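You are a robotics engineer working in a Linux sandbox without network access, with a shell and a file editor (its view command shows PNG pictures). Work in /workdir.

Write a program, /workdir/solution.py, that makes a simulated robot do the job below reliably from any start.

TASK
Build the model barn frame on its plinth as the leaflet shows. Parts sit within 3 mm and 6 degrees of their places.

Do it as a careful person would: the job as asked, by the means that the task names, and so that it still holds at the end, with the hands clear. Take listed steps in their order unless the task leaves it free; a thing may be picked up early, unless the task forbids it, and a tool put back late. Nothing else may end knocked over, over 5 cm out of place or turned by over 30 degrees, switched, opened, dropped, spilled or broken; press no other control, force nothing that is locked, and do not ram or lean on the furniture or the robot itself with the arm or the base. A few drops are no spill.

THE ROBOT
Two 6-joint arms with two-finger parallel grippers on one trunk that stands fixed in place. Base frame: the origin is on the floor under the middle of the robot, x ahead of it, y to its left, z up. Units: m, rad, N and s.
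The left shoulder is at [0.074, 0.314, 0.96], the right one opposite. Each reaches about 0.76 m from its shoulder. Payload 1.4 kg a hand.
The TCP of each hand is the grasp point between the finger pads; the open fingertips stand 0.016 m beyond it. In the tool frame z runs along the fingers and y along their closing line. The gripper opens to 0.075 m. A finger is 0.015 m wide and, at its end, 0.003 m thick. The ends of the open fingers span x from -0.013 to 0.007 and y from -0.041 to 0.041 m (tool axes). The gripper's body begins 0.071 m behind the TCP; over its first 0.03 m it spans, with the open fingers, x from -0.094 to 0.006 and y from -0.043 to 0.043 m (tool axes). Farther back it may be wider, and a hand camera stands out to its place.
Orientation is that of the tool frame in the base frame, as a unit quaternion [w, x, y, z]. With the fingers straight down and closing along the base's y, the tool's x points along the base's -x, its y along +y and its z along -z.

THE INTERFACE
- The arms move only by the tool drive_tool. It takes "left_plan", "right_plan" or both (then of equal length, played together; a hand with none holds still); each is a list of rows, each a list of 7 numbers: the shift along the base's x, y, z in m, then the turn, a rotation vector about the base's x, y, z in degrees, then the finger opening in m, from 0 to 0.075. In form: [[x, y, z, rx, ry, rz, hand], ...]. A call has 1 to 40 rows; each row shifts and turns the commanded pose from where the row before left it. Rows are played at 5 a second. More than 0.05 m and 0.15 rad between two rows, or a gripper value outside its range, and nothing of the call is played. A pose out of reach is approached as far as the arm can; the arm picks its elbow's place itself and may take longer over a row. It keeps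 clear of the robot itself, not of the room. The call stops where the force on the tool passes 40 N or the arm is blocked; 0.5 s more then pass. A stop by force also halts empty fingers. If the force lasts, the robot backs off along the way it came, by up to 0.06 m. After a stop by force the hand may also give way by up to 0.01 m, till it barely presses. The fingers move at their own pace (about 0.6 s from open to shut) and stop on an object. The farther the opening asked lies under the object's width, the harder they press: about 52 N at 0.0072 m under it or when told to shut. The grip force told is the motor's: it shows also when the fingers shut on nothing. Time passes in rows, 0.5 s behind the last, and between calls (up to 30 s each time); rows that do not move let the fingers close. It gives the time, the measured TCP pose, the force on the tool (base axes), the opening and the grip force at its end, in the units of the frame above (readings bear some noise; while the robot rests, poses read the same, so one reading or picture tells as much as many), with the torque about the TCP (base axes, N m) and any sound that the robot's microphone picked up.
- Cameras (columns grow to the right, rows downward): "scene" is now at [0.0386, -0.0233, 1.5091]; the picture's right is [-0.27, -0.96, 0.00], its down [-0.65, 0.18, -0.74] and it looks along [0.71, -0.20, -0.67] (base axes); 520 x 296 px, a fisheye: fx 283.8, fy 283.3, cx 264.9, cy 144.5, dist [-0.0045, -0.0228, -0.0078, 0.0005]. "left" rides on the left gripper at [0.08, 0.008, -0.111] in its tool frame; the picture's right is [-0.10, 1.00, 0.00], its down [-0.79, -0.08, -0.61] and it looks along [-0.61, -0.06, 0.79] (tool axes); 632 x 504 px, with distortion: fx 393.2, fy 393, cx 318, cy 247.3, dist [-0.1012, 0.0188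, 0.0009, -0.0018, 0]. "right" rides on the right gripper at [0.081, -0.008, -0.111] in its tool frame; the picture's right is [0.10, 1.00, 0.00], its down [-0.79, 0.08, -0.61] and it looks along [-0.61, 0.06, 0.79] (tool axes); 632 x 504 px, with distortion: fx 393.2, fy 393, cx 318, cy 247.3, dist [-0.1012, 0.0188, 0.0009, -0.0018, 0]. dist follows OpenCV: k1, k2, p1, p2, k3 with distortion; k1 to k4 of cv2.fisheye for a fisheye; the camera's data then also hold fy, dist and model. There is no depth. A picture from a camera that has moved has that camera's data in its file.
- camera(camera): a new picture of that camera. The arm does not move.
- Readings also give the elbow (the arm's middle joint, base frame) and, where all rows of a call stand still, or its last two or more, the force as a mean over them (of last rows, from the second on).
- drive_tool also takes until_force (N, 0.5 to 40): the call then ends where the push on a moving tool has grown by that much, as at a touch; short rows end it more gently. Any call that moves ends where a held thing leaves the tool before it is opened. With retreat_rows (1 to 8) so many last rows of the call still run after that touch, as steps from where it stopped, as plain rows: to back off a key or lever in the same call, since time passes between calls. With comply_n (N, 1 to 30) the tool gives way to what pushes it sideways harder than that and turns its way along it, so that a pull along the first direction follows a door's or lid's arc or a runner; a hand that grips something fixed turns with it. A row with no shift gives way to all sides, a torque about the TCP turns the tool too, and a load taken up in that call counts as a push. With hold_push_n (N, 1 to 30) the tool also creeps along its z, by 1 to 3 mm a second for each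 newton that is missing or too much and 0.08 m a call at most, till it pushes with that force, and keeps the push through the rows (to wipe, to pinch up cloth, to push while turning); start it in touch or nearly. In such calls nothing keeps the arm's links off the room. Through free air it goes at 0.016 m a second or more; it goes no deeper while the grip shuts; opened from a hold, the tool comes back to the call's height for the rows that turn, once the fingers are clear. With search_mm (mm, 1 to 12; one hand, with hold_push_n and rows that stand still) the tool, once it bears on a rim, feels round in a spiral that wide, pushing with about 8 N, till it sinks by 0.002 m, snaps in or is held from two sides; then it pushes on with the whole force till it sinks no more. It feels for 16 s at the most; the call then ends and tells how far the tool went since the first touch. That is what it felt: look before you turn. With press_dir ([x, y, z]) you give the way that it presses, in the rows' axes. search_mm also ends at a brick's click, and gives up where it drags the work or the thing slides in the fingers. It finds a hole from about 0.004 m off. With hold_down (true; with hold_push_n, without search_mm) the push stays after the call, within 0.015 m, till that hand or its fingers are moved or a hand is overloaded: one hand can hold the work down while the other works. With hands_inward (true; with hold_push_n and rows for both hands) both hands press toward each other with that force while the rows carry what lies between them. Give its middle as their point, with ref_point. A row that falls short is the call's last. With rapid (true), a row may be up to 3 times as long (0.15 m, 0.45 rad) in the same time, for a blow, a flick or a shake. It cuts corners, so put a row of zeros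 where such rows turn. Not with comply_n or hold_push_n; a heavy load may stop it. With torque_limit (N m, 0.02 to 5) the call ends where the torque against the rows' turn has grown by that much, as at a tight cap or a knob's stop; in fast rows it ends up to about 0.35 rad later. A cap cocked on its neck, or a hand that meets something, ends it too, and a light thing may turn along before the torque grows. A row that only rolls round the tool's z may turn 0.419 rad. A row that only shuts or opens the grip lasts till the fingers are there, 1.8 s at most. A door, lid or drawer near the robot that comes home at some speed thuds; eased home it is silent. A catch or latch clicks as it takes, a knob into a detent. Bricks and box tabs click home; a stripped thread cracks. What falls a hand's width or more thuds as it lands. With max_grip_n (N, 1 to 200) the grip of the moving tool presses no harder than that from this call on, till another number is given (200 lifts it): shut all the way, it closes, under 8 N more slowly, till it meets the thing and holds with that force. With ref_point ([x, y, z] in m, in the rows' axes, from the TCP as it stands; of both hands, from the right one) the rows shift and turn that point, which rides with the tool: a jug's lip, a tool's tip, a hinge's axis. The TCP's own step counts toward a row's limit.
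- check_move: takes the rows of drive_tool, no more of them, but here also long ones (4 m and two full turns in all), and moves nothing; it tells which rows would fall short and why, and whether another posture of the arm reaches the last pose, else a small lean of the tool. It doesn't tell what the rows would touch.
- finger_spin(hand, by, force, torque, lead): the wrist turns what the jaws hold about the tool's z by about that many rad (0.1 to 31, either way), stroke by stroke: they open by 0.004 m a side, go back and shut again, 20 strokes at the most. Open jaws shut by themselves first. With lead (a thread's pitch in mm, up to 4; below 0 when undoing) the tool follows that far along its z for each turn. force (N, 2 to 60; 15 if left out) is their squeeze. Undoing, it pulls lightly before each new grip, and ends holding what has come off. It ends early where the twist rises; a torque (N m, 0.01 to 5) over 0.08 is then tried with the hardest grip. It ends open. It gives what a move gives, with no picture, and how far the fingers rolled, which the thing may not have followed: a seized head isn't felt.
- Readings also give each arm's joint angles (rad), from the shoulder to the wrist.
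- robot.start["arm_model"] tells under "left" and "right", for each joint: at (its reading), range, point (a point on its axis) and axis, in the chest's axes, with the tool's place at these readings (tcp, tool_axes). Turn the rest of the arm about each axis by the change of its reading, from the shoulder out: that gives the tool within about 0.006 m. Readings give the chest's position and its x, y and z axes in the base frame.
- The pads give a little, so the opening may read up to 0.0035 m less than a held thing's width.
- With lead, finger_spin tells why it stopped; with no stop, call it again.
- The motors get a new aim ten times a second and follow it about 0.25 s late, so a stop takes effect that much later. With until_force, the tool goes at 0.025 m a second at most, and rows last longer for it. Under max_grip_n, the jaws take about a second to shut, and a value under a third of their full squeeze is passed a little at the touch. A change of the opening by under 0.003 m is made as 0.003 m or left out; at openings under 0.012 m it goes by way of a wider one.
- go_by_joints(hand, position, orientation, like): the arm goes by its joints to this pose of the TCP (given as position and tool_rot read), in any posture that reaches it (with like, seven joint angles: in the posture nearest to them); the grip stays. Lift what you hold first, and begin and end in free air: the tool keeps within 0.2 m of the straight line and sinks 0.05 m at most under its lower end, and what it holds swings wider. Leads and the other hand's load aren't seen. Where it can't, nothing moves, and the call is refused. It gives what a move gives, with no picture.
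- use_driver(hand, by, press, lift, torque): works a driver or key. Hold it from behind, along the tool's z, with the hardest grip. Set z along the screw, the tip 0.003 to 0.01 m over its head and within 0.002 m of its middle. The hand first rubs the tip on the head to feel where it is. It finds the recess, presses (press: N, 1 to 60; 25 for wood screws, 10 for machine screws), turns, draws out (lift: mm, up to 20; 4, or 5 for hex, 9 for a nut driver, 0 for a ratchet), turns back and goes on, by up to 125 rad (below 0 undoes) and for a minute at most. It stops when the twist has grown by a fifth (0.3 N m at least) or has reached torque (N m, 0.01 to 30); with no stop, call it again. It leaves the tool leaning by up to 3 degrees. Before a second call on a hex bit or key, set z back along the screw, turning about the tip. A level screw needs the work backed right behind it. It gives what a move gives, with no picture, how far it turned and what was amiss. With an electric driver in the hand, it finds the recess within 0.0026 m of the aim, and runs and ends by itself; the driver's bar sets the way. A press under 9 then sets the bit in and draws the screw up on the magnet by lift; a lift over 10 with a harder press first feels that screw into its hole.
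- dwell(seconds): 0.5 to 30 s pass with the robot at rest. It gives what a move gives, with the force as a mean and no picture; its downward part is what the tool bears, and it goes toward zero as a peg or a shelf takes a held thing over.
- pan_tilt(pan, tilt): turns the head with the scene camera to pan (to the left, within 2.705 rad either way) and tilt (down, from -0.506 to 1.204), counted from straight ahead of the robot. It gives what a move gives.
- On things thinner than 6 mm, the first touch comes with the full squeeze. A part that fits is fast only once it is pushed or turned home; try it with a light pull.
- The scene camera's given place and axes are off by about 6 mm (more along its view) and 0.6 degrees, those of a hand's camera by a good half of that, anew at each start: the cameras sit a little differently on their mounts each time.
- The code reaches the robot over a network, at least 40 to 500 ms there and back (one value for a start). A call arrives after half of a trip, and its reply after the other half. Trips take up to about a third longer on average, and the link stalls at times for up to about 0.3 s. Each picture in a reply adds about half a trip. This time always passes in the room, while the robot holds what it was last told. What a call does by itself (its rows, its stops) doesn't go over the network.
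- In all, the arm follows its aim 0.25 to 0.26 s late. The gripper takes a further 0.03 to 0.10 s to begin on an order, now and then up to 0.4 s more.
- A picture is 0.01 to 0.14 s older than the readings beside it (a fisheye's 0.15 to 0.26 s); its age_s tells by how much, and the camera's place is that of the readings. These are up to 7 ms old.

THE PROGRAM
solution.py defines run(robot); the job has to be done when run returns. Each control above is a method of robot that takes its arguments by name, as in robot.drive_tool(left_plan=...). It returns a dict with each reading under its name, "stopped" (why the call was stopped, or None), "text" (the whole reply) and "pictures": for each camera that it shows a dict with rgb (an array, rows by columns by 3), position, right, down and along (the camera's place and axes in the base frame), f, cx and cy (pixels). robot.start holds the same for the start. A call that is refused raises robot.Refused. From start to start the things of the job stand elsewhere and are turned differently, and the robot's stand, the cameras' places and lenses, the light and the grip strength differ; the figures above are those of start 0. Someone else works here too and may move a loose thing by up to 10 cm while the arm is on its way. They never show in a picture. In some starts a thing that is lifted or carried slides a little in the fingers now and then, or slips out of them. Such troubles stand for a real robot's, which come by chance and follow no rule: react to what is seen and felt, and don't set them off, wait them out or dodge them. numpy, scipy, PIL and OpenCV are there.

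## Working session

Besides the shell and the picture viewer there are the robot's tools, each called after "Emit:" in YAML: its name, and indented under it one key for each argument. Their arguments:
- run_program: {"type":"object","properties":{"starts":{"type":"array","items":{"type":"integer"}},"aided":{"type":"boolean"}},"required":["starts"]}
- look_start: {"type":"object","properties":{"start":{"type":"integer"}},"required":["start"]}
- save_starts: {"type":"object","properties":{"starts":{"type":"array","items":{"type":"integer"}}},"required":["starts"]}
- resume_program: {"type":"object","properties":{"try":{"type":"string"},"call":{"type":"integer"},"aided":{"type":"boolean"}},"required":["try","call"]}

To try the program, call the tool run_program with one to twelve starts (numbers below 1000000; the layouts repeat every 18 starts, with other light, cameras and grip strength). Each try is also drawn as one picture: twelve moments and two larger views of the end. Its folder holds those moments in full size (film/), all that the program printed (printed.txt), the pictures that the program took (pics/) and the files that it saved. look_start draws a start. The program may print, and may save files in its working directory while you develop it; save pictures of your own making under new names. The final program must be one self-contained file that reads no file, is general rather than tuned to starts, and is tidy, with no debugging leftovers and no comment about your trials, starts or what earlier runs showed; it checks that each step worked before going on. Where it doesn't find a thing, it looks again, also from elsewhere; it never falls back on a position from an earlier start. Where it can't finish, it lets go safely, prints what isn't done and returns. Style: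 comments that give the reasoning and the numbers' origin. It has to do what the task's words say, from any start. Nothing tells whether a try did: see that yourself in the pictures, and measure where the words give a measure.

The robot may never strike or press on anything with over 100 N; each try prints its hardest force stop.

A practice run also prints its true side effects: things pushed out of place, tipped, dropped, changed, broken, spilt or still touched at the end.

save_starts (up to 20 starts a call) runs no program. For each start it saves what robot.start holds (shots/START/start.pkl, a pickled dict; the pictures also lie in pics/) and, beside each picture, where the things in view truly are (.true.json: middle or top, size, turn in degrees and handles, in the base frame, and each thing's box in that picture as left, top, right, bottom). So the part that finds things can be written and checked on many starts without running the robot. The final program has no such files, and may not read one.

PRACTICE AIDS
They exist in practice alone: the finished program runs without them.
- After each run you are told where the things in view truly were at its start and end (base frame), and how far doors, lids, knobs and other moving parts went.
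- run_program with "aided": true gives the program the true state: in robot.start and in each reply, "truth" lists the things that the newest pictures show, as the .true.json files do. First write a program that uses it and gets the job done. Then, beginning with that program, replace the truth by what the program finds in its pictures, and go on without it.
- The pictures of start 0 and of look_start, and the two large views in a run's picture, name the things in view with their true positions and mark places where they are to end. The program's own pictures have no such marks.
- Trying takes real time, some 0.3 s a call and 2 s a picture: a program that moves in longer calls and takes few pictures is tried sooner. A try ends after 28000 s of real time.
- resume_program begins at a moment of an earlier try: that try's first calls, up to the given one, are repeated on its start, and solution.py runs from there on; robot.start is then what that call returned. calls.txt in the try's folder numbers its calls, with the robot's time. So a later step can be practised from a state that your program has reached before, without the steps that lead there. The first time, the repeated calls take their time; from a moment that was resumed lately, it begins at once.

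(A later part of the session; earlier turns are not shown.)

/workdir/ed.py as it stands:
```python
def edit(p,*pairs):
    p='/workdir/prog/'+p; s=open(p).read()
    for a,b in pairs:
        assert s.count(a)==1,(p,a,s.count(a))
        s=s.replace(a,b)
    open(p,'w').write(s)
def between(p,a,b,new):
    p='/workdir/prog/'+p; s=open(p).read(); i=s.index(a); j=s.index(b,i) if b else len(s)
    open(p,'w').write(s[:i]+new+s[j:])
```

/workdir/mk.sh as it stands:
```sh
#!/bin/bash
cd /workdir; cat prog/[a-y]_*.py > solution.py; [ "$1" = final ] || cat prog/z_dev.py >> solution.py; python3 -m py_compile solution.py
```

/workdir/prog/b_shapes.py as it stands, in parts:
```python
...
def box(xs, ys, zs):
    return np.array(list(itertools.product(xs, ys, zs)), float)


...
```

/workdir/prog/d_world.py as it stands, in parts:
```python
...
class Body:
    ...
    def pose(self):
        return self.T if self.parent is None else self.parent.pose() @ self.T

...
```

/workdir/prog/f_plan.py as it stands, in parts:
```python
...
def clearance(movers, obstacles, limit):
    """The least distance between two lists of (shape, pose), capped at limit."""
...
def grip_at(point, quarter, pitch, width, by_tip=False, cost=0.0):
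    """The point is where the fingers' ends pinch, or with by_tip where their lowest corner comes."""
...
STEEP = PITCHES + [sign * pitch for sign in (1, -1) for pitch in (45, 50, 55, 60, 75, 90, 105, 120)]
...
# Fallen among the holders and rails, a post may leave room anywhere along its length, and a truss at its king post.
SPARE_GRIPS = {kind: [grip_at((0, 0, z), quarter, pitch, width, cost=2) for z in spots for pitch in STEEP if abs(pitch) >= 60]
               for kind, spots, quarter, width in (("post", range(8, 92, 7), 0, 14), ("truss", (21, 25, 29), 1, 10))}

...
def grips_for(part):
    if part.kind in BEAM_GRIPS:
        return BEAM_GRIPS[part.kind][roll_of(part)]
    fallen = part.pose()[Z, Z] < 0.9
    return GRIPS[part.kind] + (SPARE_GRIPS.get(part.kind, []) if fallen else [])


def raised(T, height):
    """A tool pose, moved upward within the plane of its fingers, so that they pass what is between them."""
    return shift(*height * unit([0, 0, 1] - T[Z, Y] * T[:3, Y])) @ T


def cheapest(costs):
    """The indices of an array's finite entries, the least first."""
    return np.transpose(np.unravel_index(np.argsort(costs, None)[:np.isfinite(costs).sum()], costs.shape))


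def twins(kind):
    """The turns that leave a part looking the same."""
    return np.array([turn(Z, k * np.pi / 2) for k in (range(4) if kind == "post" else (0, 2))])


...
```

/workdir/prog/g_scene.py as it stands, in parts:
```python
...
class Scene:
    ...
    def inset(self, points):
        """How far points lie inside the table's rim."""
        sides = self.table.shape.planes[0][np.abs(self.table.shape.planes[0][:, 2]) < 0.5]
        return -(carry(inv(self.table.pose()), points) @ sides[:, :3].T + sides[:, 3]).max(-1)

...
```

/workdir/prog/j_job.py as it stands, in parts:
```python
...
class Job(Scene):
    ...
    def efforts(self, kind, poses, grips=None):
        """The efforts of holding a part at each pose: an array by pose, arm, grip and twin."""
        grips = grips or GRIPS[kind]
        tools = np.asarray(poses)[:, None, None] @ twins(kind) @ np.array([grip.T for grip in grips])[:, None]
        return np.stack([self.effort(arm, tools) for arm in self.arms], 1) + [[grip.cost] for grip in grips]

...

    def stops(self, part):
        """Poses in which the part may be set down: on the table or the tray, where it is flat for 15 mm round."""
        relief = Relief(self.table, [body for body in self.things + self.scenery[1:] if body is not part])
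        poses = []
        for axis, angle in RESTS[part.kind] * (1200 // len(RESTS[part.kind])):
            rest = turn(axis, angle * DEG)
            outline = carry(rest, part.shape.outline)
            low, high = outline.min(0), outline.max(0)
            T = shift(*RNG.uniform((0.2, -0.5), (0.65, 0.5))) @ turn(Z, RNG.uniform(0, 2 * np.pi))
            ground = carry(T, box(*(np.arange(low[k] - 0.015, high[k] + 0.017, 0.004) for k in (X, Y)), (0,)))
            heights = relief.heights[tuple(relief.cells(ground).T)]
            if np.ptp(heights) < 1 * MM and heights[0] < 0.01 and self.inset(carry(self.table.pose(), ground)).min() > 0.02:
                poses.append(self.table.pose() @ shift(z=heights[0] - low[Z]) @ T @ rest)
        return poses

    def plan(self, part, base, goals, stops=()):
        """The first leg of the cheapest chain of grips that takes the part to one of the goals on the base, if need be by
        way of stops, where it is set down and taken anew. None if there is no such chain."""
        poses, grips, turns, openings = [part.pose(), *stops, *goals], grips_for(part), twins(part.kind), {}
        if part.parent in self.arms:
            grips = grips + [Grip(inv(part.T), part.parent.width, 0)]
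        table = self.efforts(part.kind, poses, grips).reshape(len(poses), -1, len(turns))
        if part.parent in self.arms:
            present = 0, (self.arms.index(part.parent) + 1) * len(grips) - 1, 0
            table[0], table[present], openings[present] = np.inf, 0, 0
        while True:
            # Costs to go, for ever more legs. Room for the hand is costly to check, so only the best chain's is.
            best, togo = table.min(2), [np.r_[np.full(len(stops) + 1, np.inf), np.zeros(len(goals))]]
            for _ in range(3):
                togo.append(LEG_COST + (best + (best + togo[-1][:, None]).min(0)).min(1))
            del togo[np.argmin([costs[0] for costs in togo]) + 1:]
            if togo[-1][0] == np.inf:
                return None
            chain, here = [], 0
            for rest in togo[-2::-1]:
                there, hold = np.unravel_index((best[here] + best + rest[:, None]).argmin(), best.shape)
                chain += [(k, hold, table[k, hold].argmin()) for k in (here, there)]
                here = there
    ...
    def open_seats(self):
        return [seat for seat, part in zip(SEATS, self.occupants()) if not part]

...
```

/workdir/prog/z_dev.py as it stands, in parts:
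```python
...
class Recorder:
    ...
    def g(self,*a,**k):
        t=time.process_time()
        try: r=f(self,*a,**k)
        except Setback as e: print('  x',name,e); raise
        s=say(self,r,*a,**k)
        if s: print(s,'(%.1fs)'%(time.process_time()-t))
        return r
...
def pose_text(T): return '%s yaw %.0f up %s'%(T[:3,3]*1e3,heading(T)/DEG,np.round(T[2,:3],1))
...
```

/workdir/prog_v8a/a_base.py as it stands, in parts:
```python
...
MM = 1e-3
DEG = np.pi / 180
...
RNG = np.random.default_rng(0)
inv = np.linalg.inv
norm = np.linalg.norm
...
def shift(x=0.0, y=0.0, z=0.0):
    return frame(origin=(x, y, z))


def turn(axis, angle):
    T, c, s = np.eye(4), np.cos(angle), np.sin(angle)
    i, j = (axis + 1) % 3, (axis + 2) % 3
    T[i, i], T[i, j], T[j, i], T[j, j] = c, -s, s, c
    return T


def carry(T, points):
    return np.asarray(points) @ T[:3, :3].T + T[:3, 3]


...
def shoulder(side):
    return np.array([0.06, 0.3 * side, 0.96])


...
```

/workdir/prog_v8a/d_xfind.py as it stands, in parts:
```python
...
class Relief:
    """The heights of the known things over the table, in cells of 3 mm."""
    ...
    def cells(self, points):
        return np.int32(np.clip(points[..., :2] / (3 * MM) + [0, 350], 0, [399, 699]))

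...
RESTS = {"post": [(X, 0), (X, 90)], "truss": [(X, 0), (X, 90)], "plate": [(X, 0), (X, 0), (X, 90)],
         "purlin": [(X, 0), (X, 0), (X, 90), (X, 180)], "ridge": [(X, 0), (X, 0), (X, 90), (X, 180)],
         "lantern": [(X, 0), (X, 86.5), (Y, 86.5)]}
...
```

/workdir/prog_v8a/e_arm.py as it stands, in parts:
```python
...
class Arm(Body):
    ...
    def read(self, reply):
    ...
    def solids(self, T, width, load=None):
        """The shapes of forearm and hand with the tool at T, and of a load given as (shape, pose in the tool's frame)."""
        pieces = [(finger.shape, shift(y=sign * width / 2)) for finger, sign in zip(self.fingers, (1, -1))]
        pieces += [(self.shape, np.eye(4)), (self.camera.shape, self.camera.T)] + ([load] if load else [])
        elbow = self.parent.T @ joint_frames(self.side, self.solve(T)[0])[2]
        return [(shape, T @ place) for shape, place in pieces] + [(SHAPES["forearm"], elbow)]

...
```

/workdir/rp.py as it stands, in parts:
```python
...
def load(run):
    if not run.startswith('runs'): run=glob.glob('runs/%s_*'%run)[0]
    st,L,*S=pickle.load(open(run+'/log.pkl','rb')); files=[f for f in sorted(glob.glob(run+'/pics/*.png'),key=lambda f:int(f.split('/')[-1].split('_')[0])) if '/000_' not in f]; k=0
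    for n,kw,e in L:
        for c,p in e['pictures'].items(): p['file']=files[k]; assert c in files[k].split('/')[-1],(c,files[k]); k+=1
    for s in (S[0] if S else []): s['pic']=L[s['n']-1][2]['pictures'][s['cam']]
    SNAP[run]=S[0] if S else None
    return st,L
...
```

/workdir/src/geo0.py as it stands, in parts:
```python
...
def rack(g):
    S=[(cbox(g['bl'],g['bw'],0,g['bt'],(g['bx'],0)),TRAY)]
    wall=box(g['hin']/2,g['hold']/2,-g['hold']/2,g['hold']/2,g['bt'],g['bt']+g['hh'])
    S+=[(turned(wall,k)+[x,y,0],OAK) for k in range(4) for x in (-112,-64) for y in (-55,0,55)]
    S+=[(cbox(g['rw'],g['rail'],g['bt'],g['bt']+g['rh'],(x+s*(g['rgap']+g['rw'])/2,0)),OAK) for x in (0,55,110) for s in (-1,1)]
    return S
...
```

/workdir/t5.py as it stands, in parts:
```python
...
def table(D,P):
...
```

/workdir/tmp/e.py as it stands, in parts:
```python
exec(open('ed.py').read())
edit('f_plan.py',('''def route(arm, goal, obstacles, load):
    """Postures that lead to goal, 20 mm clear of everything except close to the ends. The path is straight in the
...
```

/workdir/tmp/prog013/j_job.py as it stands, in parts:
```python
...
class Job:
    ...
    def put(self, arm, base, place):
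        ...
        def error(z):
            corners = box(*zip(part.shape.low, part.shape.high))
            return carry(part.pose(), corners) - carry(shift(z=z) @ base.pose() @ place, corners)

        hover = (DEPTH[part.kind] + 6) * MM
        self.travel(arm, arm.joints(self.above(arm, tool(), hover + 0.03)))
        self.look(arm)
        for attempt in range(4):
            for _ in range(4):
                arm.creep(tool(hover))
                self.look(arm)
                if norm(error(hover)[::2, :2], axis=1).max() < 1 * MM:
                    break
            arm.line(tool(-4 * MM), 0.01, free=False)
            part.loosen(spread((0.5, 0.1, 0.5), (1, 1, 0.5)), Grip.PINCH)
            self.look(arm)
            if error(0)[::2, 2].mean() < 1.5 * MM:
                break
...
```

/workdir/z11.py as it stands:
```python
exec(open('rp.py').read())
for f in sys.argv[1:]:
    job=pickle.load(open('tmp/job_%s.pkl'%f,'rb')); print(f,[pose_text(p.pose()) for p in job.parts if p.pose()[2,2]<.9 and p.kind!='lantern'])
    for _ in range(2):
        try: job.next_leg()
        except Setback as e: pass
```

```bash
cd /workdir; cat rp.py; cat > z12.py <<'EOF'
exec(open('rp.py').read())
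for f in sys.argv[1:]:
    job=pickle.load(open('tmp/job_%s.pkl'%f,'rb'))
    for p in job.parts:
        if p.pose()[2,2]<.9 and p.kind!='lantern':
            print(f,p.kind,pose_text(p.pose()), 'rack',pose_text(job.rack.pose()),'rel',pose_text(inv(job.rack.pose())@p.pose()))
            grips=grips_for(p); e=job.efforts(p.kind,[p.pose()],grips)[0]
            print('finite',np.isfinite(e).sum())
            res=[]
            for side,gi,tw in cheapest(e):
                arm=job.arms[side]; g=grips[gi]; T=p.pose()@twins(p.kind)[tw]
                for extra in (7,5):
                    worst=(1,'')
                    for body in job.scenery+job.things+job.bounds:
                        ob=(body.shape,T if body is p else body.pose())
                        for z in (0,.015,.03):
                            for k,s in enumerate(arm.solids(raised(T@g.T,z),g.width+extra*MM)):
                                c=clearance([s],[ob],0.004)
                                if c<worst[0]: worst=(c,'%s z%.0f solid%d'%(body.kind,z*1e3,k))
                    res.append((worst[0]*1e3,worst[1],arm.name,extra,g.T[:3,3]*1e3,np.arccos(-g.T[2,2])/DEG,e[side,gi,tw]))
            for r in sorted(res,key=lambda r:-r[0])[:14]: print(r)
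EOF
python z12.py 304_199 306_433
```

```text
# replay: exec(open('rp.py').read()); job=replay('runs/011_start1',stop=N)
import os,io,contextlib
os.environ['REPLAY']='1'
exec(open('dv.py').read())
exec(open('prog/z_dev.py').read())
class Done(BaseException): pass
SNAP={}
def load(run):
    if not run.startswith('runs'): run=glob.glob('runs/%s_*'%run)[0]
    st,L,*S=pickle.load(open(run+'/log.pkl','rb')); files=[f for f in sorted(glob.glob(run+'/pics/*.png'),key=lambda f:int(f.split('/')[-1].split('_')[0])) if '/000_' not in f]; k=0
    for n,kw,e in L:
        for c,p in e['pictures'].items(): p['file']=files[k]; assert c in files[k].split('/')[-1],(c,files[k]); k+=1
    for s in (S[0] if S else []): s['pic']=L[s['n']-1][2]['pictures'][s['cam']]
    SNAP[run]=S[0] if S else None
    return st,L
def pic(e):
    return {c:dict(p,rgb=cv2.imread(p['file'])[...,::-1].copy()) for c,p in e['pictures'].items()}
class Replay:
    class Refused(Exception): pass
    def __init__(s,run,stop): s.start,s.L=load(run); s.i=0; s.stop=stop or len(s.L)
    def __getattr__(s,name):
        def call(**kw):
            if s.i>=s.stop: raise Done()
            n,k,e=s.L[s.i]
            if n!=name or set(k)!=set(kw): print('DIVERGED at',s.i+1,n,name); raise Done()
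            s.i+=1; return dict(e,pictures=pic(e))
        return call
def replay(run_,stop=None,tail=600):
    try: run(Replay(run_,stop))
    except Done: pass
    print(LAST['text'][-tail:]); return JOB[0]
304_199 post [298.3 379.5 753.2] yaw 90 up [-0.  1.  0.] rack [439.7 413.5 739.3] yaw 0 up [0. 0. 1.] rel [-141.6  -33.    13.9] yaw 89 up [-0.  1.  0.]
finite 66
(np.float64(-0.05483971350077853), 'rack z0 solid1', 'left', 5, array([-13.7,   0. ,  50. ]), np.float64(90.00000000000001), np.float64(2.1198024781091407))
(np.float64(-0.05483971350081669), 'rack z0 solid1', 'left', 7, array([-13.7,   0. ,  50. ]), np.float64(90.00000000000001), np.float64(2.1198024781091407))
(np.float64(-1.707302590751518), 'rack z0 solid1', 'left', 7, array([-13.7,   0. ,  43. ]), np.float64(90.00000000000001), np.float64(2.1229108446719107))
(np.float64(-1.84975013412504), 'rack z0 solid1', 'left', 5, array([-13.7,   0. ,  57. ]), np.float64(90.00000000000001), np.float64(2.116966383498129))
(np.float64(-1.8714236197462306), 'rack z0 solid1', 'left', 5, array([-13.4,   0. ,  61.4]), np.float64(105.0), np.float64(2.3774815716310265))
(np.float64(-1.9043516121346502), 'rack z0 solid1', 'left', 5, array([-13.7,   0. ,  64. ]), np.float64(90.00000000000001), np.float64(2.1178927557663476))
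(np.float64(-1.9089728007928684), 'rack z0 solid1', 'left', 7, array([-13.4,   0. ,  61.4]), np.float64(105.0), np.float64(2.3774815716310265))
(np.float64(-1.9120542650389785), 'rack z0 solid1', 'left', 5, array([-13.4,   0. ,  77.4]), np.float64(105.0), np.float64(0.36605048167485765))
(np.float64(-1.9391898426231111), 'rack z0 solid1', 'left', 7, array([-13.7,   0. ,  64. ]), np.float64(90.00000000000001), np.float64(2.1178927557663476))
(np.float64(-1.943431143454092), 'rack z0 solid1', 'left', 5, array([-13.7,   0. ,  71. ]), np.float64(90.00000000000001), np.float64(2.1201542510275986))
(np.float64(-1.9566337668250957), 'rack z0 solid1', 'left', 7, array([-12.4,   0. ,  75. ]), np.float64(119.99999999999999), np.float64(1.0295151665495998))
(np.float64(-1.9572173127112222), 'rack z0 solid1', 'left', 7, array([-13.4,   0. ,  82.4]), np.float64(105.0), np.float64(2.3628877194283477))
(np.float64(-1.964530234610351), 'rack z0 solid1', 'left', 7, array([-13.7,   0. ,  71. ]), np.float64(90.00000000000001), np.float64(2.1201542510275986))
(np.float64(-1.9651388600941817), 'rack z0 solid1', 'left', 7, array([-13.4,   0. ,  68.4]), np.float64(105.0), np.float64(2.372220815752839))
306_433 truss [540.3 360.  764.2] yaw 90 up [-0.  1.  0.] rack [547.8 360.3 740.2] yaw -0 up [0. 0. 1.] rel [-7.5 -0.3 24. ] yaw 90 up [-0.  1.  0.]
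finite 7
(np.float64(2.9999999999999534), 'truss z0 solid1', 'left', 7, array([ -0. , -13.4,  22.4]), np.float64(105.0), np.float64(3.2098872667972698))
(np.float64(2.8842084069477556), 'truss z0 solid0', 'left', 7, array([ -0. , -12.4,  20. ]), np.float64(119.99999999999999), np.float64(2.9685316913003557))
(np.float64(2.8842084069477543), 'truss z0 solid0', 'left', 7, array([ -0. , -12.4,  24. ]), np.float64(119.99999999999999), np.float64(2.979553559759081))
(np.float64(2.539229587763195), 'truss z0 solid0', 'left', 7, array([ -0. , -13.4,  18.4]), np.float64(105.0), np.float64(3.043054560328782))
(np.float64(2.327101015792655), 'truss z0 solid1', 'left', 7, array([ -0. , -13.4,  26.4]), np.float64(105.0), np.float64(3.4449076563997183))
(np.float64(1.9999999999999523), 'truss z0 solid1', 'left', 5, array([ -0. , -13.4,  18.4]), np.float64(105.0), np.float64(3.043054560328782))
(np.float64(1.9999999999999523), 'truss z0 solid1', 'left', 5, array([ -0. , -13.4,  22.4]), np.float64(105.0), np.float64(3.2098872667972698))
(np.float64(1.9999999999999514), 'truss z0 solid1', 'left', 5, array([ -0. , -12.4,  24. ]), np.float64(119.99999999999999), np.float64(2.979553559759081))
(np.float64(1.9999999999999507), 'truss z0 solid0', 'left', 5, array([ -0. , -12.4,  20. ]), np.float64(119.99999999999999), np.float64(2.9685316913003557))
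(np.float64(1.9999999999999498), 'truss z0 solid0', 'left', 5, array([ -0. , -13.4,  26.4]), np.float64(105.0), np.float64(3.4449076563997183))
(np.float64(1.511942150745121), 'truss z0 solid1', 'left', 7, array([ -0. , -12.4,  62. ]), np.float64(119.99999999999999), np.float64(1.1932890855263407))
(np.float64(0.8442286340598496), 'truss z0 solid0', 'left', 7, array([ -0. , -12.4,  16. ]), np.float64(119.99999999999999), np.float64(2.9585618131324054))
(np.float64(0.8442286340598496), 'truss z0 solid1', 'left', 5, array([ -0. , -12.4,  16. ]), np.float64(119.99999999999999), np.float64(2.9585618131324054))
(np.float64(0.7609569606190627), 'truss z0 solid0', 'left', 5, array([ -0. , -12.4,  62. ]), np.float64(119.99999999999999), np.float64(1.1932890855263407))
```

```bash
cd /workdir; cat prog/d_xfind.py | sed -n 1,139p; cat > z13.py <<'EOF'
exec(open('rp.py').read())
job=pickle.load(open('tmp/job_306_433.pkl','rb'))
p=[p for p in job.parts if p.pose()[2,2]<.9 and p.kind!='lantern'][0]
S=job.stops(p); print(len(S)); 
g=grips_for(p); e=job.efforts(p.kind,[p.pose()]+S,g)
goal=[job.roof.pose()@s.place for s in job.open_seats() if s.kind=='truss']
eg=job.efforts(p.kind,goal,g); print([pose_text(T) for T in goal]); print(np.isfinite(eg).any(3).any(0).nonzero())
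for k,T in enumerate(S): print(pose_text(T), (np.isfinite(e[0]).any(2)&np.isfinite(e[k+1]).any(2)).sum(), (np.isfinite(eg).any(3).any(0)&np.isfinite(e[k+1]).any(2)).sum())
EOF
python z13.py
```

```text
# ---------------------------------------------------------------------------------------------------- finding

class Clues:
    """How much better each material would explain the pixels of a view than the known scene does. All is kept in the
    table's frame, which stays valid when the table is later found a little elsewhere."""

    def __init__(self, view, table, scene):
        self.view, self.step = view, 1 if view.fisheye else 2
        size, eye = view.size // self.step, view.camera.pose()
        rays = view.rays((np.dstack(np.indices(size[::-1])[::-1]) + 0.5) * self.step - 0.5)
        depth, _, material, _ = cast([(body.shape, body.pose()) for body in scene], eye[:3, 3], rays)
        image = cv2.resize(view.image, size, interpolation=cv2.INTER_AREA)
        likeness = view.likeness(image).reshape(PAPER + 1, -1)
        # The table's rim, the leaflet's drawings, the hands and overexposed pine would only mislead.
        bleached = (material == PINE) & (image[..., 1].ravel() > 235)
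        known = np.uint8(np.isin(material, list(COLOURS)) & ~bleached).reshape(size[::-1])
        known = cv2.erode(known, np.ones((7, 7))).ravel()
        # A material has to beat the expected one, and must not fall far behind the likeliest.
        rival = np.maximum(likeness[material, np.arange(len(rays))], likeness.max(0) - 3)
        self.gain = np.clip((likeness - rival) / 3, -1, 1) * known
        self.eye, self.rays, self.depth = inv(table.pose()) @ eye, rays @ table.pose()[:3, :3], depth

    def worth(self, skin, poses):
        """The picture's area that confirms the skin at each of the poses, less the area that refutes it."""
        points = np.einsum("pij,nj->pni", poses[:, :3, :3], skin[:, :3], optimize=True) + poses[:, None, :3, 3]
        uv, toward = self.view.pixels(points, self.eye), self.eye[:3, 3] - points
        index = np.int32((uv.clip(0, self.view.size - 2) + 0.5) // self.step) @ [1, self.view.size[0] // self.step]
        reach = norm(toward, axis=2)
        facing = np.maximum(((toward @ poses[:, :3, :3]) * skin[:, 3:6]).sum(2), 0) / reach
        area = facing * (self.eye[2, 3] / reach) ** 2 * self.view.holds(uv, 0) * (reach < self.depth[index] + 2 * MM)
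        # On average a quarter of a body's skin faces the eye, so a perfect match is worth about 1.
        return 4 * (area * self.gain[skin[:, 6].astype(int), index]).mean(1)


class Relief:
    """The heights of the known things over the table, in cells of 3 mm."""

    def __init__(self, table, things):
        self.heights = np.zeros((400, 700), np.float32)
        for body in things:
            T = inv(table.pose()) @ body.pose()
            for corners in body.shape.corners:
                corners, cover = carry(T, corners), np.zeros_like(self.heights)
                cv2.fillConvexPoly(cover, cv2.convexHull(self.cells(corners)[:, ::-1].copy()), corners[:, 2].max())
                self.heights = np.maximum(self.heights, cover)
        # Shrunk by a cell, so that a part that only touches a neighbour does not seem to lie on it.
        self.heights = cv2.erode(self.heights, np.ones((3, 3)))

    def cells(self, points):
        return np.int32(np.clip(points[..., :2] / (3 * MM) + [0, 350], 0, [399, 699]))

    def gaps(self, points, poses):
        """How far the points could sink together from each of the poses."""
        points = np.einsum("pij,nj->pni", poses[:, :3, :3], points, optimize=True) + poses[:, None, :3, 3]
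        return (points[..., 2] - self.heights[tuple(np.moveaxis(self.cells(points), -1, 0))]).min(1)


# The ways in which a thing comes to rest on something flat, twins aside. The lantern lies on its eaves and a leg.
RESTS = {"post": [(X, 0), (X, 90)], "truss": [(X, 0), (X, 90)], "plate": [(X, 0), (X, 0), (X, 90)],
         "purlin": [(X, 0), (X, 0), (X, 90), (X, 180)], "ridge": [(X, 0), (X, 0), (X, 90), (X, 180)],
         "lantern": [(X, 0), (X, 86.5), (Y, 86.5)]}


def find(family, clues, relief, near, radius, upright=False, tilting=False):
    """Where a body, with what stands on it, explains the clues best: a few poses on the table, the best first.
    Poses are drawn so that they cover a telling pixel, and the better ones are improved by ever smaller changes."""
    body = family[0]
    skin = np.vstack([np.c_[carry(T, b.shape.skin[:, :3]), b.shape.skin[:, 3:6] @ T[:3, :3].T, b.shape.skin[:, 6:]]
                      for b in family for T in [inv(body.pose()) @ b.pose()]])
    skin = skin[RNG.choice(len(skin), 600, p=skin[:, 7] / skin[:, 7].sum())]
    rests = np.array([turn(axis, angle * DEG) for axis, angle in ([(X, 0)] if upright else RESTS[body.kind])])
    feet = body.shape.outline[RNG.permutation(len(body.shape.outline))[:120]]

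    def score(poses, rest, points):
        poses[:, Z, 3] = np.maximum(poses[:, Z, 3], -(poses[:, Z, :3] @ feet.T).min(1))
        gaps = relief.gaps(feet, poses)
        if not tilting:
            poses[:, Z, 3] -= gaps
        # Floating, sinking and leaning count against a pose, but clear pictures can outweigh that.
        lean = norm(poses[:, 2, :3] - rest[:, 2, :3], axis=1)
        odd = np.minimum(np.abs(gaps) / 0.008, 1) + np.minimum(lean / 0.2, 1)
        far = (norm(poses[:, :2, 3] - near[:2], axis=1) / radius) ** 2
        return np.mean([clue.worth(skin[:points], poses) for clue in clues], 0) - 0.04 * (tilting * odd + far)

    poses, rest = [], rests[RNG.integers(len(rests), size=6000)]
    for clue, own in zip(clues, np.array_split(rest, len(clues))):
        far = norm((clue.eye[:3, 3] + clue.depth[:, None] * clue.rays - near)[:, :2], axis=1) / radius
        odds = (np.maximum(clue.gain[skin[:40, 6].astype(int)], 0).mean(0) ** 2 + 1e-6) / (1 + far ** 4)
        pixel = RNG.choice(len(odds), len(own), p=odds / odds.sum())
        T = np.tile(np.eye(4), (len(own), 1, 1))
        T[:, :3, :3] = Rotation.from_euler("z", RNG.uniform(0, 2 * np.pi, len(own))).as_matrix() @ own[:, :3, :3]
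        spot = np.einsum("pij,pj->pi", T[:, :3, :3], skin[RNG.integers(len(skin), size=len(own)), :3])
        rise = spot[:, 2] - (T[:, 2, :3] @ feet.T).min(1)
        reach = clue.depth[pixel] + rise / np.minimum(clue.rays[pixel, 2], -0.2)
        T[:, :3, 3] = clue.eye[:3, 3] + reach[:, None] * clue.rays[pixel] - spot
        poses.append(T)
    poses = np.vstack(poses)
    scores = score(poses, rest, 80)
    size = body.shape.high - body.shape.low
    for keep, scale, points in ((200, 1, 80), (120, 0.7, 120), (80, 0.5, 160), (50, 0.3, 250), (30, 0.2, 400),
                                (24, 0.12, 600), (16, 0.08, 600), (12, 0.05, 600), (12, 0.03, 600)):
        best = np.argsort(-scores)[:keep]
        poses, rest = np.repeat(poses[best], 16, 0), rest[best]
        steps = RNG.normal(size=(len(poses), 6)) * (RNG.random((len(poses), 6)) < 0.6) * scale
        steps[::16] = 0
        middle = poses[:, :3, :3] @ body.shape.middle + poses[:, :3, 3]
        middle += np.einsum("pij,pj->pi", poses[:, :3, :3], steps[:, :3] * (0.01 + 0.2 * size))
        poses[:, :3, :3] = Rotation.from_rotvec(steps[:, 3:] * [tilting, tilting, 1] * 0.35).as_matrix() @ poses[:, :3, :3]
        poses[:, :3, 3] = middle - poses[:, :3, :3] @ body.shape.middle
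        scores = score(poses, np.repeat(rest, 16, 0), points).reshape(-1, 16)
        poses, scores = poses[scores.argmax(1) + 16 * np.arange(len(rest))], scores.max(1)
    return poses[np.argsort(-scores)[:6]]


def mat_corners(view, height):
    """The corners of the green mat that covers the table, in mm."""
    likeness = view.likeness(view.image)
    mat = cv2.morphologyEx(np.uint8((likeness.argmax(0) == MAT) & (likeness[MAT] > 2)), cv2.MORPH_OPEN, np.ones((5, 5)))
    _, labels, stats, _ = cv2.connectedComponentsWithStats(mat)
    pixels = np.argwhere((mat > 0) & (stats[labels, cv2.CC_STAT_AREA] > 2000))
    if len(pixels) < 10000:
        raise Setback("the table is not in sight")
    rays, eye = view.rays(pixels[:, ::-1]), view.camera.pose()[:3, 3]
    return cv2.boxPoints(cv2.minAreaRect(np.float32((eye + rays * (height - eye[2]) / rays[:, 2:])[:, :2] / MM)))


def walls_shape(corners):
    """A wall and a cabinet stand at the table's ends. They are put 15 mm nearer for the error in the corners, but not
    nearer than the 490 mm that the parked arms prove to be free."""
    ends = np.split(corners[np.argsort(corners[:, Y])], 2)
    return Shape([([(x, side * (max(side * y - 15, 490) + out), z) for out in (0, 100) for z in (0, 700)
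                    for x, y in end + [[-400], [400]] * unit(end[1] - end[0])], CASING)
                  for side, end in zip((-1, 1), ends)], spacing=0.1)


def table_shape(corners):
    return Shape([([(x, y, z) for x, y in corners for z in (-20, 0)], MAT)], spacing=0.02)
100
['[437.1 201.9 860.2] yaw 1 up [0. 0. 1.]']
(array([0, 0, 0, 0, 0, 0, 0, 0, 0, 0, 0, 0, 0, 0, 0, 0, 0, 0, 0, 0, 0, 0, 0, 1, 1, 1, 1, 1]), array([ 0,  1,  2,  3,  4,  5,  6,  7,  8,  9, 10, 11, 12, 17, 18, 19, 20, 25, 30, 35, 40, 45, 50, 11, 12, 25, 35, 45]))
[ 618.4 -456.7  740.2] yaw 106 up [ 0. -0.  1.] 0 2
[610.4 122.1 740.2] yaw -64 up [0. 0. 1.] 0 7
[ 629.1 -410.9  747.2] yaw -3 up [ 0.  1. -0.] 0 0
[ 650.2 -422.2  740.2] yaw 39 up [ 0. -0.  1.] 0 2
[ 603.4 -428.1  747.2] yaw -66 up [ 0.  1. -0.] 0 0
[642.3  81.2 740.2] yaw -42 up [0. 0. 1.] 0 2
[ 473.3 -416.5  740.2] yaw -61 up [0. 0. 1.] 0 2
[583.8 138.6 740.2] yaw -118 up [-0.  0.  1.] 0 6
[624.9  55.6 747.2] yaw -119 up [-0.  1. -0.] 0 7
[ 457.7 -493.   740.2] yaw -164 up [-0. -0.  1.] 0 2
[ 626.  -377.2  740.2] yaw -21 up [0. 0. 1.] 0 0
[649.1  87.6 740.2] yaw 98 up [ 0. -0.  1.] 0 4
[ 589.1 -466.1  740.2] yaw 11 up [0. 0. 1.] 0 2
[ 556.3 -453.1  747.2] yaw 116 up [-0.  1.  0.] 0 0
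[610.7 131.3 747.2] yaw -76 up [-0.  1. -0.] 0 7
[ 500.5 -482.9  740.2] yaw -161 up [-0. -0.  1.] 0 2
[ 637.8 -460.1  740.2] yaw 91 up [ 0. -0.  1.] 0 2
[634.2 148.2 740.2] yaw -51 up [0. 0. 1.] 0 3
[ 540.1 -441.9  740.2] yaw 130 up [-0. -0.  1.] 0 2
[597.1 159.5 747.2] yaw 103 up [0. 1. 0.] 3 0
[ 624.1 -390.8  740.2] yaw 136 up [-0. -0.  1.] 0 2
[589.6  85.4 740.2] yaw -43 up [0. 0. 1.] 0 2
[ 501.  -367.4  740.2] yaw 15 up [0. 0. 1.] 0 2
[ 568.  -425.7  747.2] yaw 160 up [-0.  1.  0.] 0 0
[ 461.8 -469.5  740.2] yaw -176 up [-0. -0.  1.] 0 2
[ 563.4 -433.1  740.2] yaw -77 up [-0.  0.  1.] 0 2
[ 554.6 -414.5  740.2] yaw -168 up [-0. -0.  1.] 0 2
[ 626.5 -362.2  740.2] yaw 7 up [0. 0. 1.] 0 0
[ 496.7 -501.6  740.2] yaw 154 up [-0. -0.  1.] 0 0
[ 481.5 -445.1  740.2] yaw 176 up [-0. -0.  1.] 0 2
[629.8 212.7 740.2] yaw -162 up [-0. -0.  1.] 0 6
[657.1 155.8 740.2] yaw 95 up [ 0. -0.  1.] 0 5
[ 524.9 -390.8  740.2] yaw 14 up [0. 0. 1.] 0 2
[620.3  61.5 747.2] yaw 137 up [-0.  1.  0.] 0 0
[ 523.9 -371.8  740.2] yaw -23 up [0. 0. 1.] 0 2
[ 646.2 -382.5  740.2] yaw -125 up [-0.  0.  1.] 0 2
[625.1  -8.2 740.2] yaw -163 up [-0. -0.  1.] 0 1
[654.7 470.2 747.2] yaw -176 up [-0.  1.  0.] 0 0
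[ 590.3 -418.1  740.2] yaw -179 up [-0. -0.  1.] 0 0
[ 571.4 -398.2  747.2] yaw -13 up [ 0.  1. -0.] 0 0
[636.2  57.9 747.2] yaw -29 up [ 0.  1. -0.] 0 0
[626.7 197.  740.2] yaw 136 up [-0. -0.  1.] 0 4
[ 554.9 -459.9  740.2] yaw 10 up [0. 0. 1.] 0 2
[ 595.1 -379.9  740.2] yaw -0 up [0. 0. 1.] 0 0
[ 530.9 -412.4  747.2] yaw -6 up [ 0.  1. -0.] 0 0
[658.1 194.4 740.2] yaw 43 up [ 0. -0.  1.] 0 4
[ 659.7 -470.9  747.2] yaw -111 up [-0.  1. -0.] 0 0
[ 589.7 -413.3  747.2] yaw -63 up [ 0.  1. -0.] 0 0
[606.9  96.9 740.2] yaw -134 up [-0.  0.  1.] 0 5
[ 488.8 -413.2  740.2] yaw -147 up [-0.  0.  1.] 0 2
[ 610.6 -414.1  747.2] yaw -64 up [ 0.  1. -0.] 0 0
[ 489.  -419.4  747.2] yaw 91 up [0. 1. 0.] 0 0
[ 600.2 -465.4  740.2] yaw -8 up [0. 0. 1.] 0 0
[ 566.7 -393.6  740.2] yaw -171 up [-0. -0.  1.] 0 2
[ 610.5 -427.2  747.2] yaw -75 up [-0.  1. -0.] 0 0
[606.  127.4 747.2] yaw 30 up [0. 1. 0.] 0 0
[ 516.  -484.9  740.2] yaw -48 up [0. 0. 1.] 0 2
[ 591.  -449.3  747.2] yaw 77 up [0. 1. 0.] 0 0
[651.8  69.6 747.2] yaw -150 up [-0.  1. -0.] 0 3
[656.3  64.5 740.2] yaw -130 up [-0.  0.  1.] 0 4
[ 558.7 -483.6  747.2] yaw 175 up [-0.  1.  0.] 0 4
[ 453.6 -380.7  740.2] yaw 39 up [ 0. -0.  1.] 0 2
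[557.  144.6 747.2] yaw 111 up [-0.  1.  0.] 4 0
[ 604.2 -446.6  740.2] yaw -26 up [0. 0. 1.] 0 0
[606.4  68.  740.2] yaw -80 up [-0.  0.  1.] 0 7
[ 585.3 -424.   740.2] yaw 106 up [ 0. -0.  1.] 0 2
[ 495.9 -384.7  740.2] yaw -21 up [0. 0. 1.] 0 2
[624.8  91.9 740.2] yaw -139 up [-0.  0.  1.] 0 5
[646.2  55.7 747.2] yaw 178 up [-0.  1.  0.] 0 0
[646.2  40.6 747.2] yaw -106 up [-0.  1. -0.] 0 4
[ 482.5 -417.3  747.2] yaw -77 up [-0.  1. -0.] 0 0
[ 549.4 -483.7  747.2] yaw -160 up [-0.  1.  0.] 0 2
[ 600.7 -438.3  747.2] yaw 97 up [0. 1. 0.] 0 0
[ 604.5 -404.1  747.2] yaw -69 up [ 0.  1. -0.] 0 0
[ 443.9 -397.8  740.2] yaw 96 up [ 0. -0.  1.] 0 2
[625.9  58.5 740.2] yaw -133 up [-0.  0.  1.] 0 5
[ 537.8 -470.   740.2] yaw -99 up [-0.  0.  1.] 0 2
[574.  163.2 740.2] yaw -106 up [-0.  0.  1.] 0 7
[ 459.3 -415.   747.2] yaw 177 up [-0.  1.  0.] 0 5
[ 550.4 -395.8  747.2] yaw -64 up [ 0.  1. -0.] 0 0
[615.6 184.6 747.2] yaw -74 up [-0.  1. -0.] 0 7
[ 507.1 -454.   740.2] yaw 9 up [0. 0. 1.] 0 2
[650.1 204.8 740.2] yaw -149 up [-0.  0.  1.] 0 3
[ 486.7 -410.1  740.2] yaw 118 up [-0. -0.  1.] 0 2
[ 462.7 -416.   740.2] yaw 145 up [-0. -0.  1.] 0 2
[ 533.6 -429.4  747.2] yaw -95 up [-0.  1. -0.] 0 0
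[586.6  68.8 740.2] yaw -85 up [-0.  0.  1.] 0 8
[ 582.2 -416.9  747.2] yaw -93 up [-0.  1. -0.] 0 0
[589.8 116.1 747.2] yaw 57 up [0. 1. 0.] 3 0
[594.  154.5 740.2] yaw 178 up [-0. -0.  1.] 0 0
[ 609.2 -397.9  740.2] yaw -52 up [0. 0. 1.] 0 2
[ 541.6 -402.8  747.2] yaw 31 up [0. 1. 0.] 0 0
[ 493.8 -435.9  747.2] yaw -53 up [ 0.  1. -0.] 0 5
[ 644.5 -385.1  740.2] yaw 179 up [-0. -0.  1.] 0 0
[614.5  70.5 740.2] yaw 148 up [-0. -0.  1.] 0 2
[628.2 161.4 747.2] yaw 173 up [-0.  1.  0.] 0 0
[ 429.3 -390.8  740.2] yaw -74 up [-0.  0.  1.] 0 2
[ 599.6 -383.   747.2] yaw 25 up [0. 1. 0.] 0 0
[622.7  36.7 747.2] yaw -10 up [ 0.  1. -0.] 0 0
[ 532.1 -472.9  740.2] yaw -43 up [0. 0. 1.] 0 2
```

```bash
cd /workdir; ls runs | wc -l; for d in runs/01[2-9]_* runs/02[0-3]_*; do if [ -f $d/printed.txt ]; then n=$(grep -c -i 'left the\|held thing' $d/printed.txt); if [ $n -gt 0 ]; then echo $d; grep -i -B0 'left the\|held thing' $d/printed.txt | head -3; [ -f $d/log.txt ] && grep -i -B12 'left the\|held thing' $d/log.txt | grep LEG | head -3; fi; fi; done
```

```text
95
runs/012_start17
STOP 312 stopped in row 38 (left hand): the held thing left the tool; the commanded pose is now the measured one time_s: 630.0 | left_position: [0.3703, 0.0902, 1.0359] | left_tool_rot: [0.154, -0.233, 0.959, -0.047] | left_force: [-0.5, 0.2, 0.3] | left_torque: [-0.02, 0.03, 0.0] | left_grip_width: 0.0 | left_gripper_force: 0.0 | left_joint angles: [0.564, 0.241, 0.0, 1.328, 1.288, 1.726, 1.019] | left_elbow: [0.1299, 0.256,
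--
<run_path>.Setback: the left arm stopped: stopped in row 38 (left hand): the held thing left the tool; the commanded pose is now the measured one
runs/012_start9
STOP 302 stopped in row 7 (left hand): the held thing left the tool; the commanded pose is now the measured one time_s: 615.3 | left_position: [0.5554, 0.2533, 0.8526] | left_tool_rot: [0.107, -0.013, 0.994, -0.006] | left_force: [0.1, -0.8, -2.6] | left_torque: [0.08, -0.04, -0.02] | left_grip_width: 0.0 | left_gripper_force: 1.7 | left_joint angles: [0.087, 0.965, 0.0, 0.899, 1.061, 1.58, 0.112] | left_elbow: [0.296, 0.279
--
<run_path>.Setback: the left arm stopped: stopped in row 7 (left hand): the held thing left the tool; the commanded pose is now the measured one
runs/016_start1
!STOP 185 stopped in row 8 (right hand): the held thing left the tool; the commanded pose is now the measured 
Setback: the right arm stopped: stopped in row 8 (right hand): the held thing left the tool; the commanded pos
LEG plate right cost 10.8 pitch 10 open 16/16 to [373.1   4.4 849.7] yaw 81 up [0. 0. 1.]  (0.0s)
runs/017_start17
!STOP 191 stopped in row 11 (right hand): the held thing left the tool; the commanded pose is now the measured
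Setback: the right arm stopped: stopped in row 11 (right hand): the held thing left the tool; the commanded po
LEG plate right cost 12.6 pitch 20 open 16/16 to [389.2 110.9 849.6] yaw 87 up [-0. -0.  1.]  (0.1s)
runs/023_start208
!at 435 the right arm stopped: stopped in row 12 (right hand): the held thing left the tool; the com
LEG ridge right cost 12.6 pitch 20 open 16/16 to [444.  -10.1 919. ] yaw 90 up [ 0. -0.  1.]  (0.0s)
runs/023_start212
!at 381 the right arm stopped: stopped in row 8 (right hand): the held thing left the tool; the comm
LEG purlin right cost 11.4 pitch 20 open 16/16 to [292.1  97.4 893.4] yaw 89 up [ 0. -0.  1.]  (0.0s)
```

```bash
cd /workdir; cat ed.py; python - <<'EOF'
exec(open('ed.py').read())
between('j_job.py','    def stops(self, part):','    def plan(self, part',
'''    def stops(self, part):
        """Some 300 poses within reach in which the part may be set down: on the table or a board, where it is flat for
        12 mm round."""
        relief, poses = Relief(self.table, [body for body in self.things + self.scenery[1:] if body is not part]), []
        for axis, angle in RESTS[part.kind]:
            rest = turn(axis, angle * DEG)
            outline = carry(rest, part.shape.outline)
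            low, high = outline.min(0), outline.max(0)
            ground = box(*(np.arange(low[k] - 0.012, high[k] + 0.014, 0.004) for k in (X, Y)), (0,))
            for x, y, yaw in RNG.uniform((0.2, -0.62, 0), (0.65, 0.62, 2 * np.pi), (2500, 3)):
                T = shift(x, y) @ turn(Z, yaw)
                heights = relief.heights[tuple(relief.cells(carry(T, ground)).T)]
                if np.ptp(heights) < 1 * MM and heights[0] < 0.01 and self.inset(carry(self.table.T @ T, ground)).min() > 0.01:
                    poses.append(self.table.T @ shift(z=heights[0] - low[Z]) @ T @ rest)
        # The nearer to a shoulder, the further a hand can turn the part there.
        return sorted(poses, key=lambda T: norm((np.abs(T[:3, 3]) - shoulder(1))[:2]) * RNG.uniform(1, 1.5))[:300]

''')
edit('j_job.py',('            for _ in range(3):\n                togo.append','            for _ in range(4):\n                togo.append'))
edit('f_plan.py',('''SPARE_GRIPS = {kind: [grip_at((0, 0, z), quarter, pitch, width, cost=2) for z in spots for pitch in STEEP if abs(pitch) >= 60]
               for kind, spots, quarter, width in (("post", range(8, 92, 7), 0, 14), ("truss", (21, 25, 29), 1, 10))}''',
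'''STEEPEST = [pitch for pitch in STEEP if abs(pitch) >= 60]
SPARE_GRIPS = {"post": [grip_at((-shy * np.sign(pitch), 0, z), 0, pitch, 14, cost=2 + shy)
                        for z in range(6, 92, 4) for pitch in STEEPEST for shy in (0, 3)],
               "truss": [grip_at((0, 0, z), 1, pitch, 10, cost=2) for z in (21, 25, 29) for pitch in STEEPEST]}'''))
EOF
grep -n "class Body" -A45 prog/d_world.py | head -70; time python z11.py 304_199 305_185 306_433 303_512
```

```text
def edit(p,*pairs):
    p='/workdir/prog/'+p; s=open(p).read()
    for a,b in pairs:
        assert s.count(a)==1,(p,a,s.count(a))
        s=s.replace(a,b)
    open(p,'w').write(s)
def between(p,a,b,new):
    p='/workdir/prog/'+p; s=open(p).read(); i=s.index(a); j=s.index(b,i) if b else len(s)
    open(p,'w').write(s[:i]+new+s[j:])
13:class Body:
14-    """A thing whose pose is kept relative to its parent, so that it follows when the parent is found elsewhere."""
15-
16-    def __init__(self, world, kind, parent, T, sigma, shape=None):
17-        self.world, self.kind, self.shape = world, kind, shape or SHAPES.get(kind)
18-        self.states = world.add(self, len(sigma))
19-        # A camera's colour cast; the pictures in a row that missed a thing; whether it has to be searched for; and
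20-        # the evidence that it is not turned into a pose that only looks alike.
21-        self.cast, self.misses, self.lost, self.votes, self.fit = np.zeros(3), 0, False, 0, Fit(0, 0, 0, 0)
22-        self.attach(parent, T, sigma)
23-
24-    def attach(self, parent, T, sigma, about=None):
25-        """Forget the pose and start afresh."""
26-        self.parent, self.T, P = parent, T, self.world.P
27-        P[self.states], P[:, self.states] = 0, 0
28-        self.loosen(sigma, about)
29-
30-    def loosen(self, sigma, about=None):
31-        """Add doubt, along and about the axes of a frame in the parent; by default the parent's, moved to the body."""
32-        root = np.diag(sigma) if about is None else adjoint(shift(*-self.T[:3, 3]) @ about) * sigma
33-        self.world.P[self.states, self.states] += root @ root.T
34-
35-    def pose(self):
36-        return self.T if self.parent is None else self.parent.pose() @ self.T
37-
38-    def middle(self):
39-        return carry(self.pose(), self.shape.middle)
40-
41-    def within(self, other):
42-        return self is other or (self.parent is not None and self.parent.within(other))
43-
44-    def lever(self):
45-        """The body's small motion about the base frame's origin, per state of the filter."""
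46-        if self.parent is None:
47-            S, above = np.zeros((6, len(self.world.P))), np.eye(4)
48-        else:
49-            S, above = self.parent.lever(), self.parent.pose()
50-        S[:, self.states] = adjoint(above @ shift(*self.T[:3, 3]))
51-        return S
52-
53-    def correct(self, step):
54-        self.T = nudged(self.T, step)
55-
56-
57-class World:
58-    """All bodies, and the covariance of their errors."""
304_199 ['[298.3 379.5 753.2] yaw 90 up [-0.  1.  0.]']
LEG post left cost 34.7 pitch 90 open 16/16 to [497.9 251.  746.3] yaw 40 up [-1.  0. -0.] STOP (6.0s)
LEG post left cost 34.6 pitch 90 open 16/16 to [411.  576.8 746.3] yaw 39 up [-1. -0. -0.] STOP (4.5s)
305_185 ['[357.1 317.6 787.9] yaw -88 up [ 0.1  0.9 -0.4]']
LEG post left cost 28.5 pitch 105 open 16/16 to [406.3 547.1 746.9] yaw 23 up [ 1. -0.  0.] STOP (2.4s)
LEG post left cost 40.4 pitch 105 open 16/16 to [298.8 604.5 746.9] yaw 25 up [ 1.  0. -0.] STOP (2.3s)
306_433 ['[540.3 360.  764.2] yaw 90 up [-0.  1.  0.]']
LEG truss left cost 42.8 pitch 120 open 16/16 to [420.8 573.3 747.2] yaw -120 up [-0. -1.  0.] STOP (0.5s)
LEG truss left cost 40.2 pitch 120 open 16/16 to [417.3 561.1 747.2] yaw -119 up [-0. -1.  0.] STOP (0.6s)
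303_512 ['[547.3 296.4 763.6] yaw 86 up [-0.  1.  0.]']
LEG truss left cost 29.4 pitch 105 open 16/16 to [425.6 558.6 746.8] yaw -165 up [-0. -1.  0.] STOP (0.5s)
LEG truss left cost 29.3 pitch 105 open 16/16 to [396.8 550.8 746.8] yaw -165 up [-0. -1.  0.] STOP (0.5s)
real	0m18.195s
user	0m16.854s
sys	0m1.328s
```

```bash
cd /workdir; sed -i 's/^DROPS=.*/DROPS=dict(post=[2],truss=[0]); DROP_AT=(0.05,0.6)/' prog/z_dev.py; ./mk.sh
```

```text
(no output)
```

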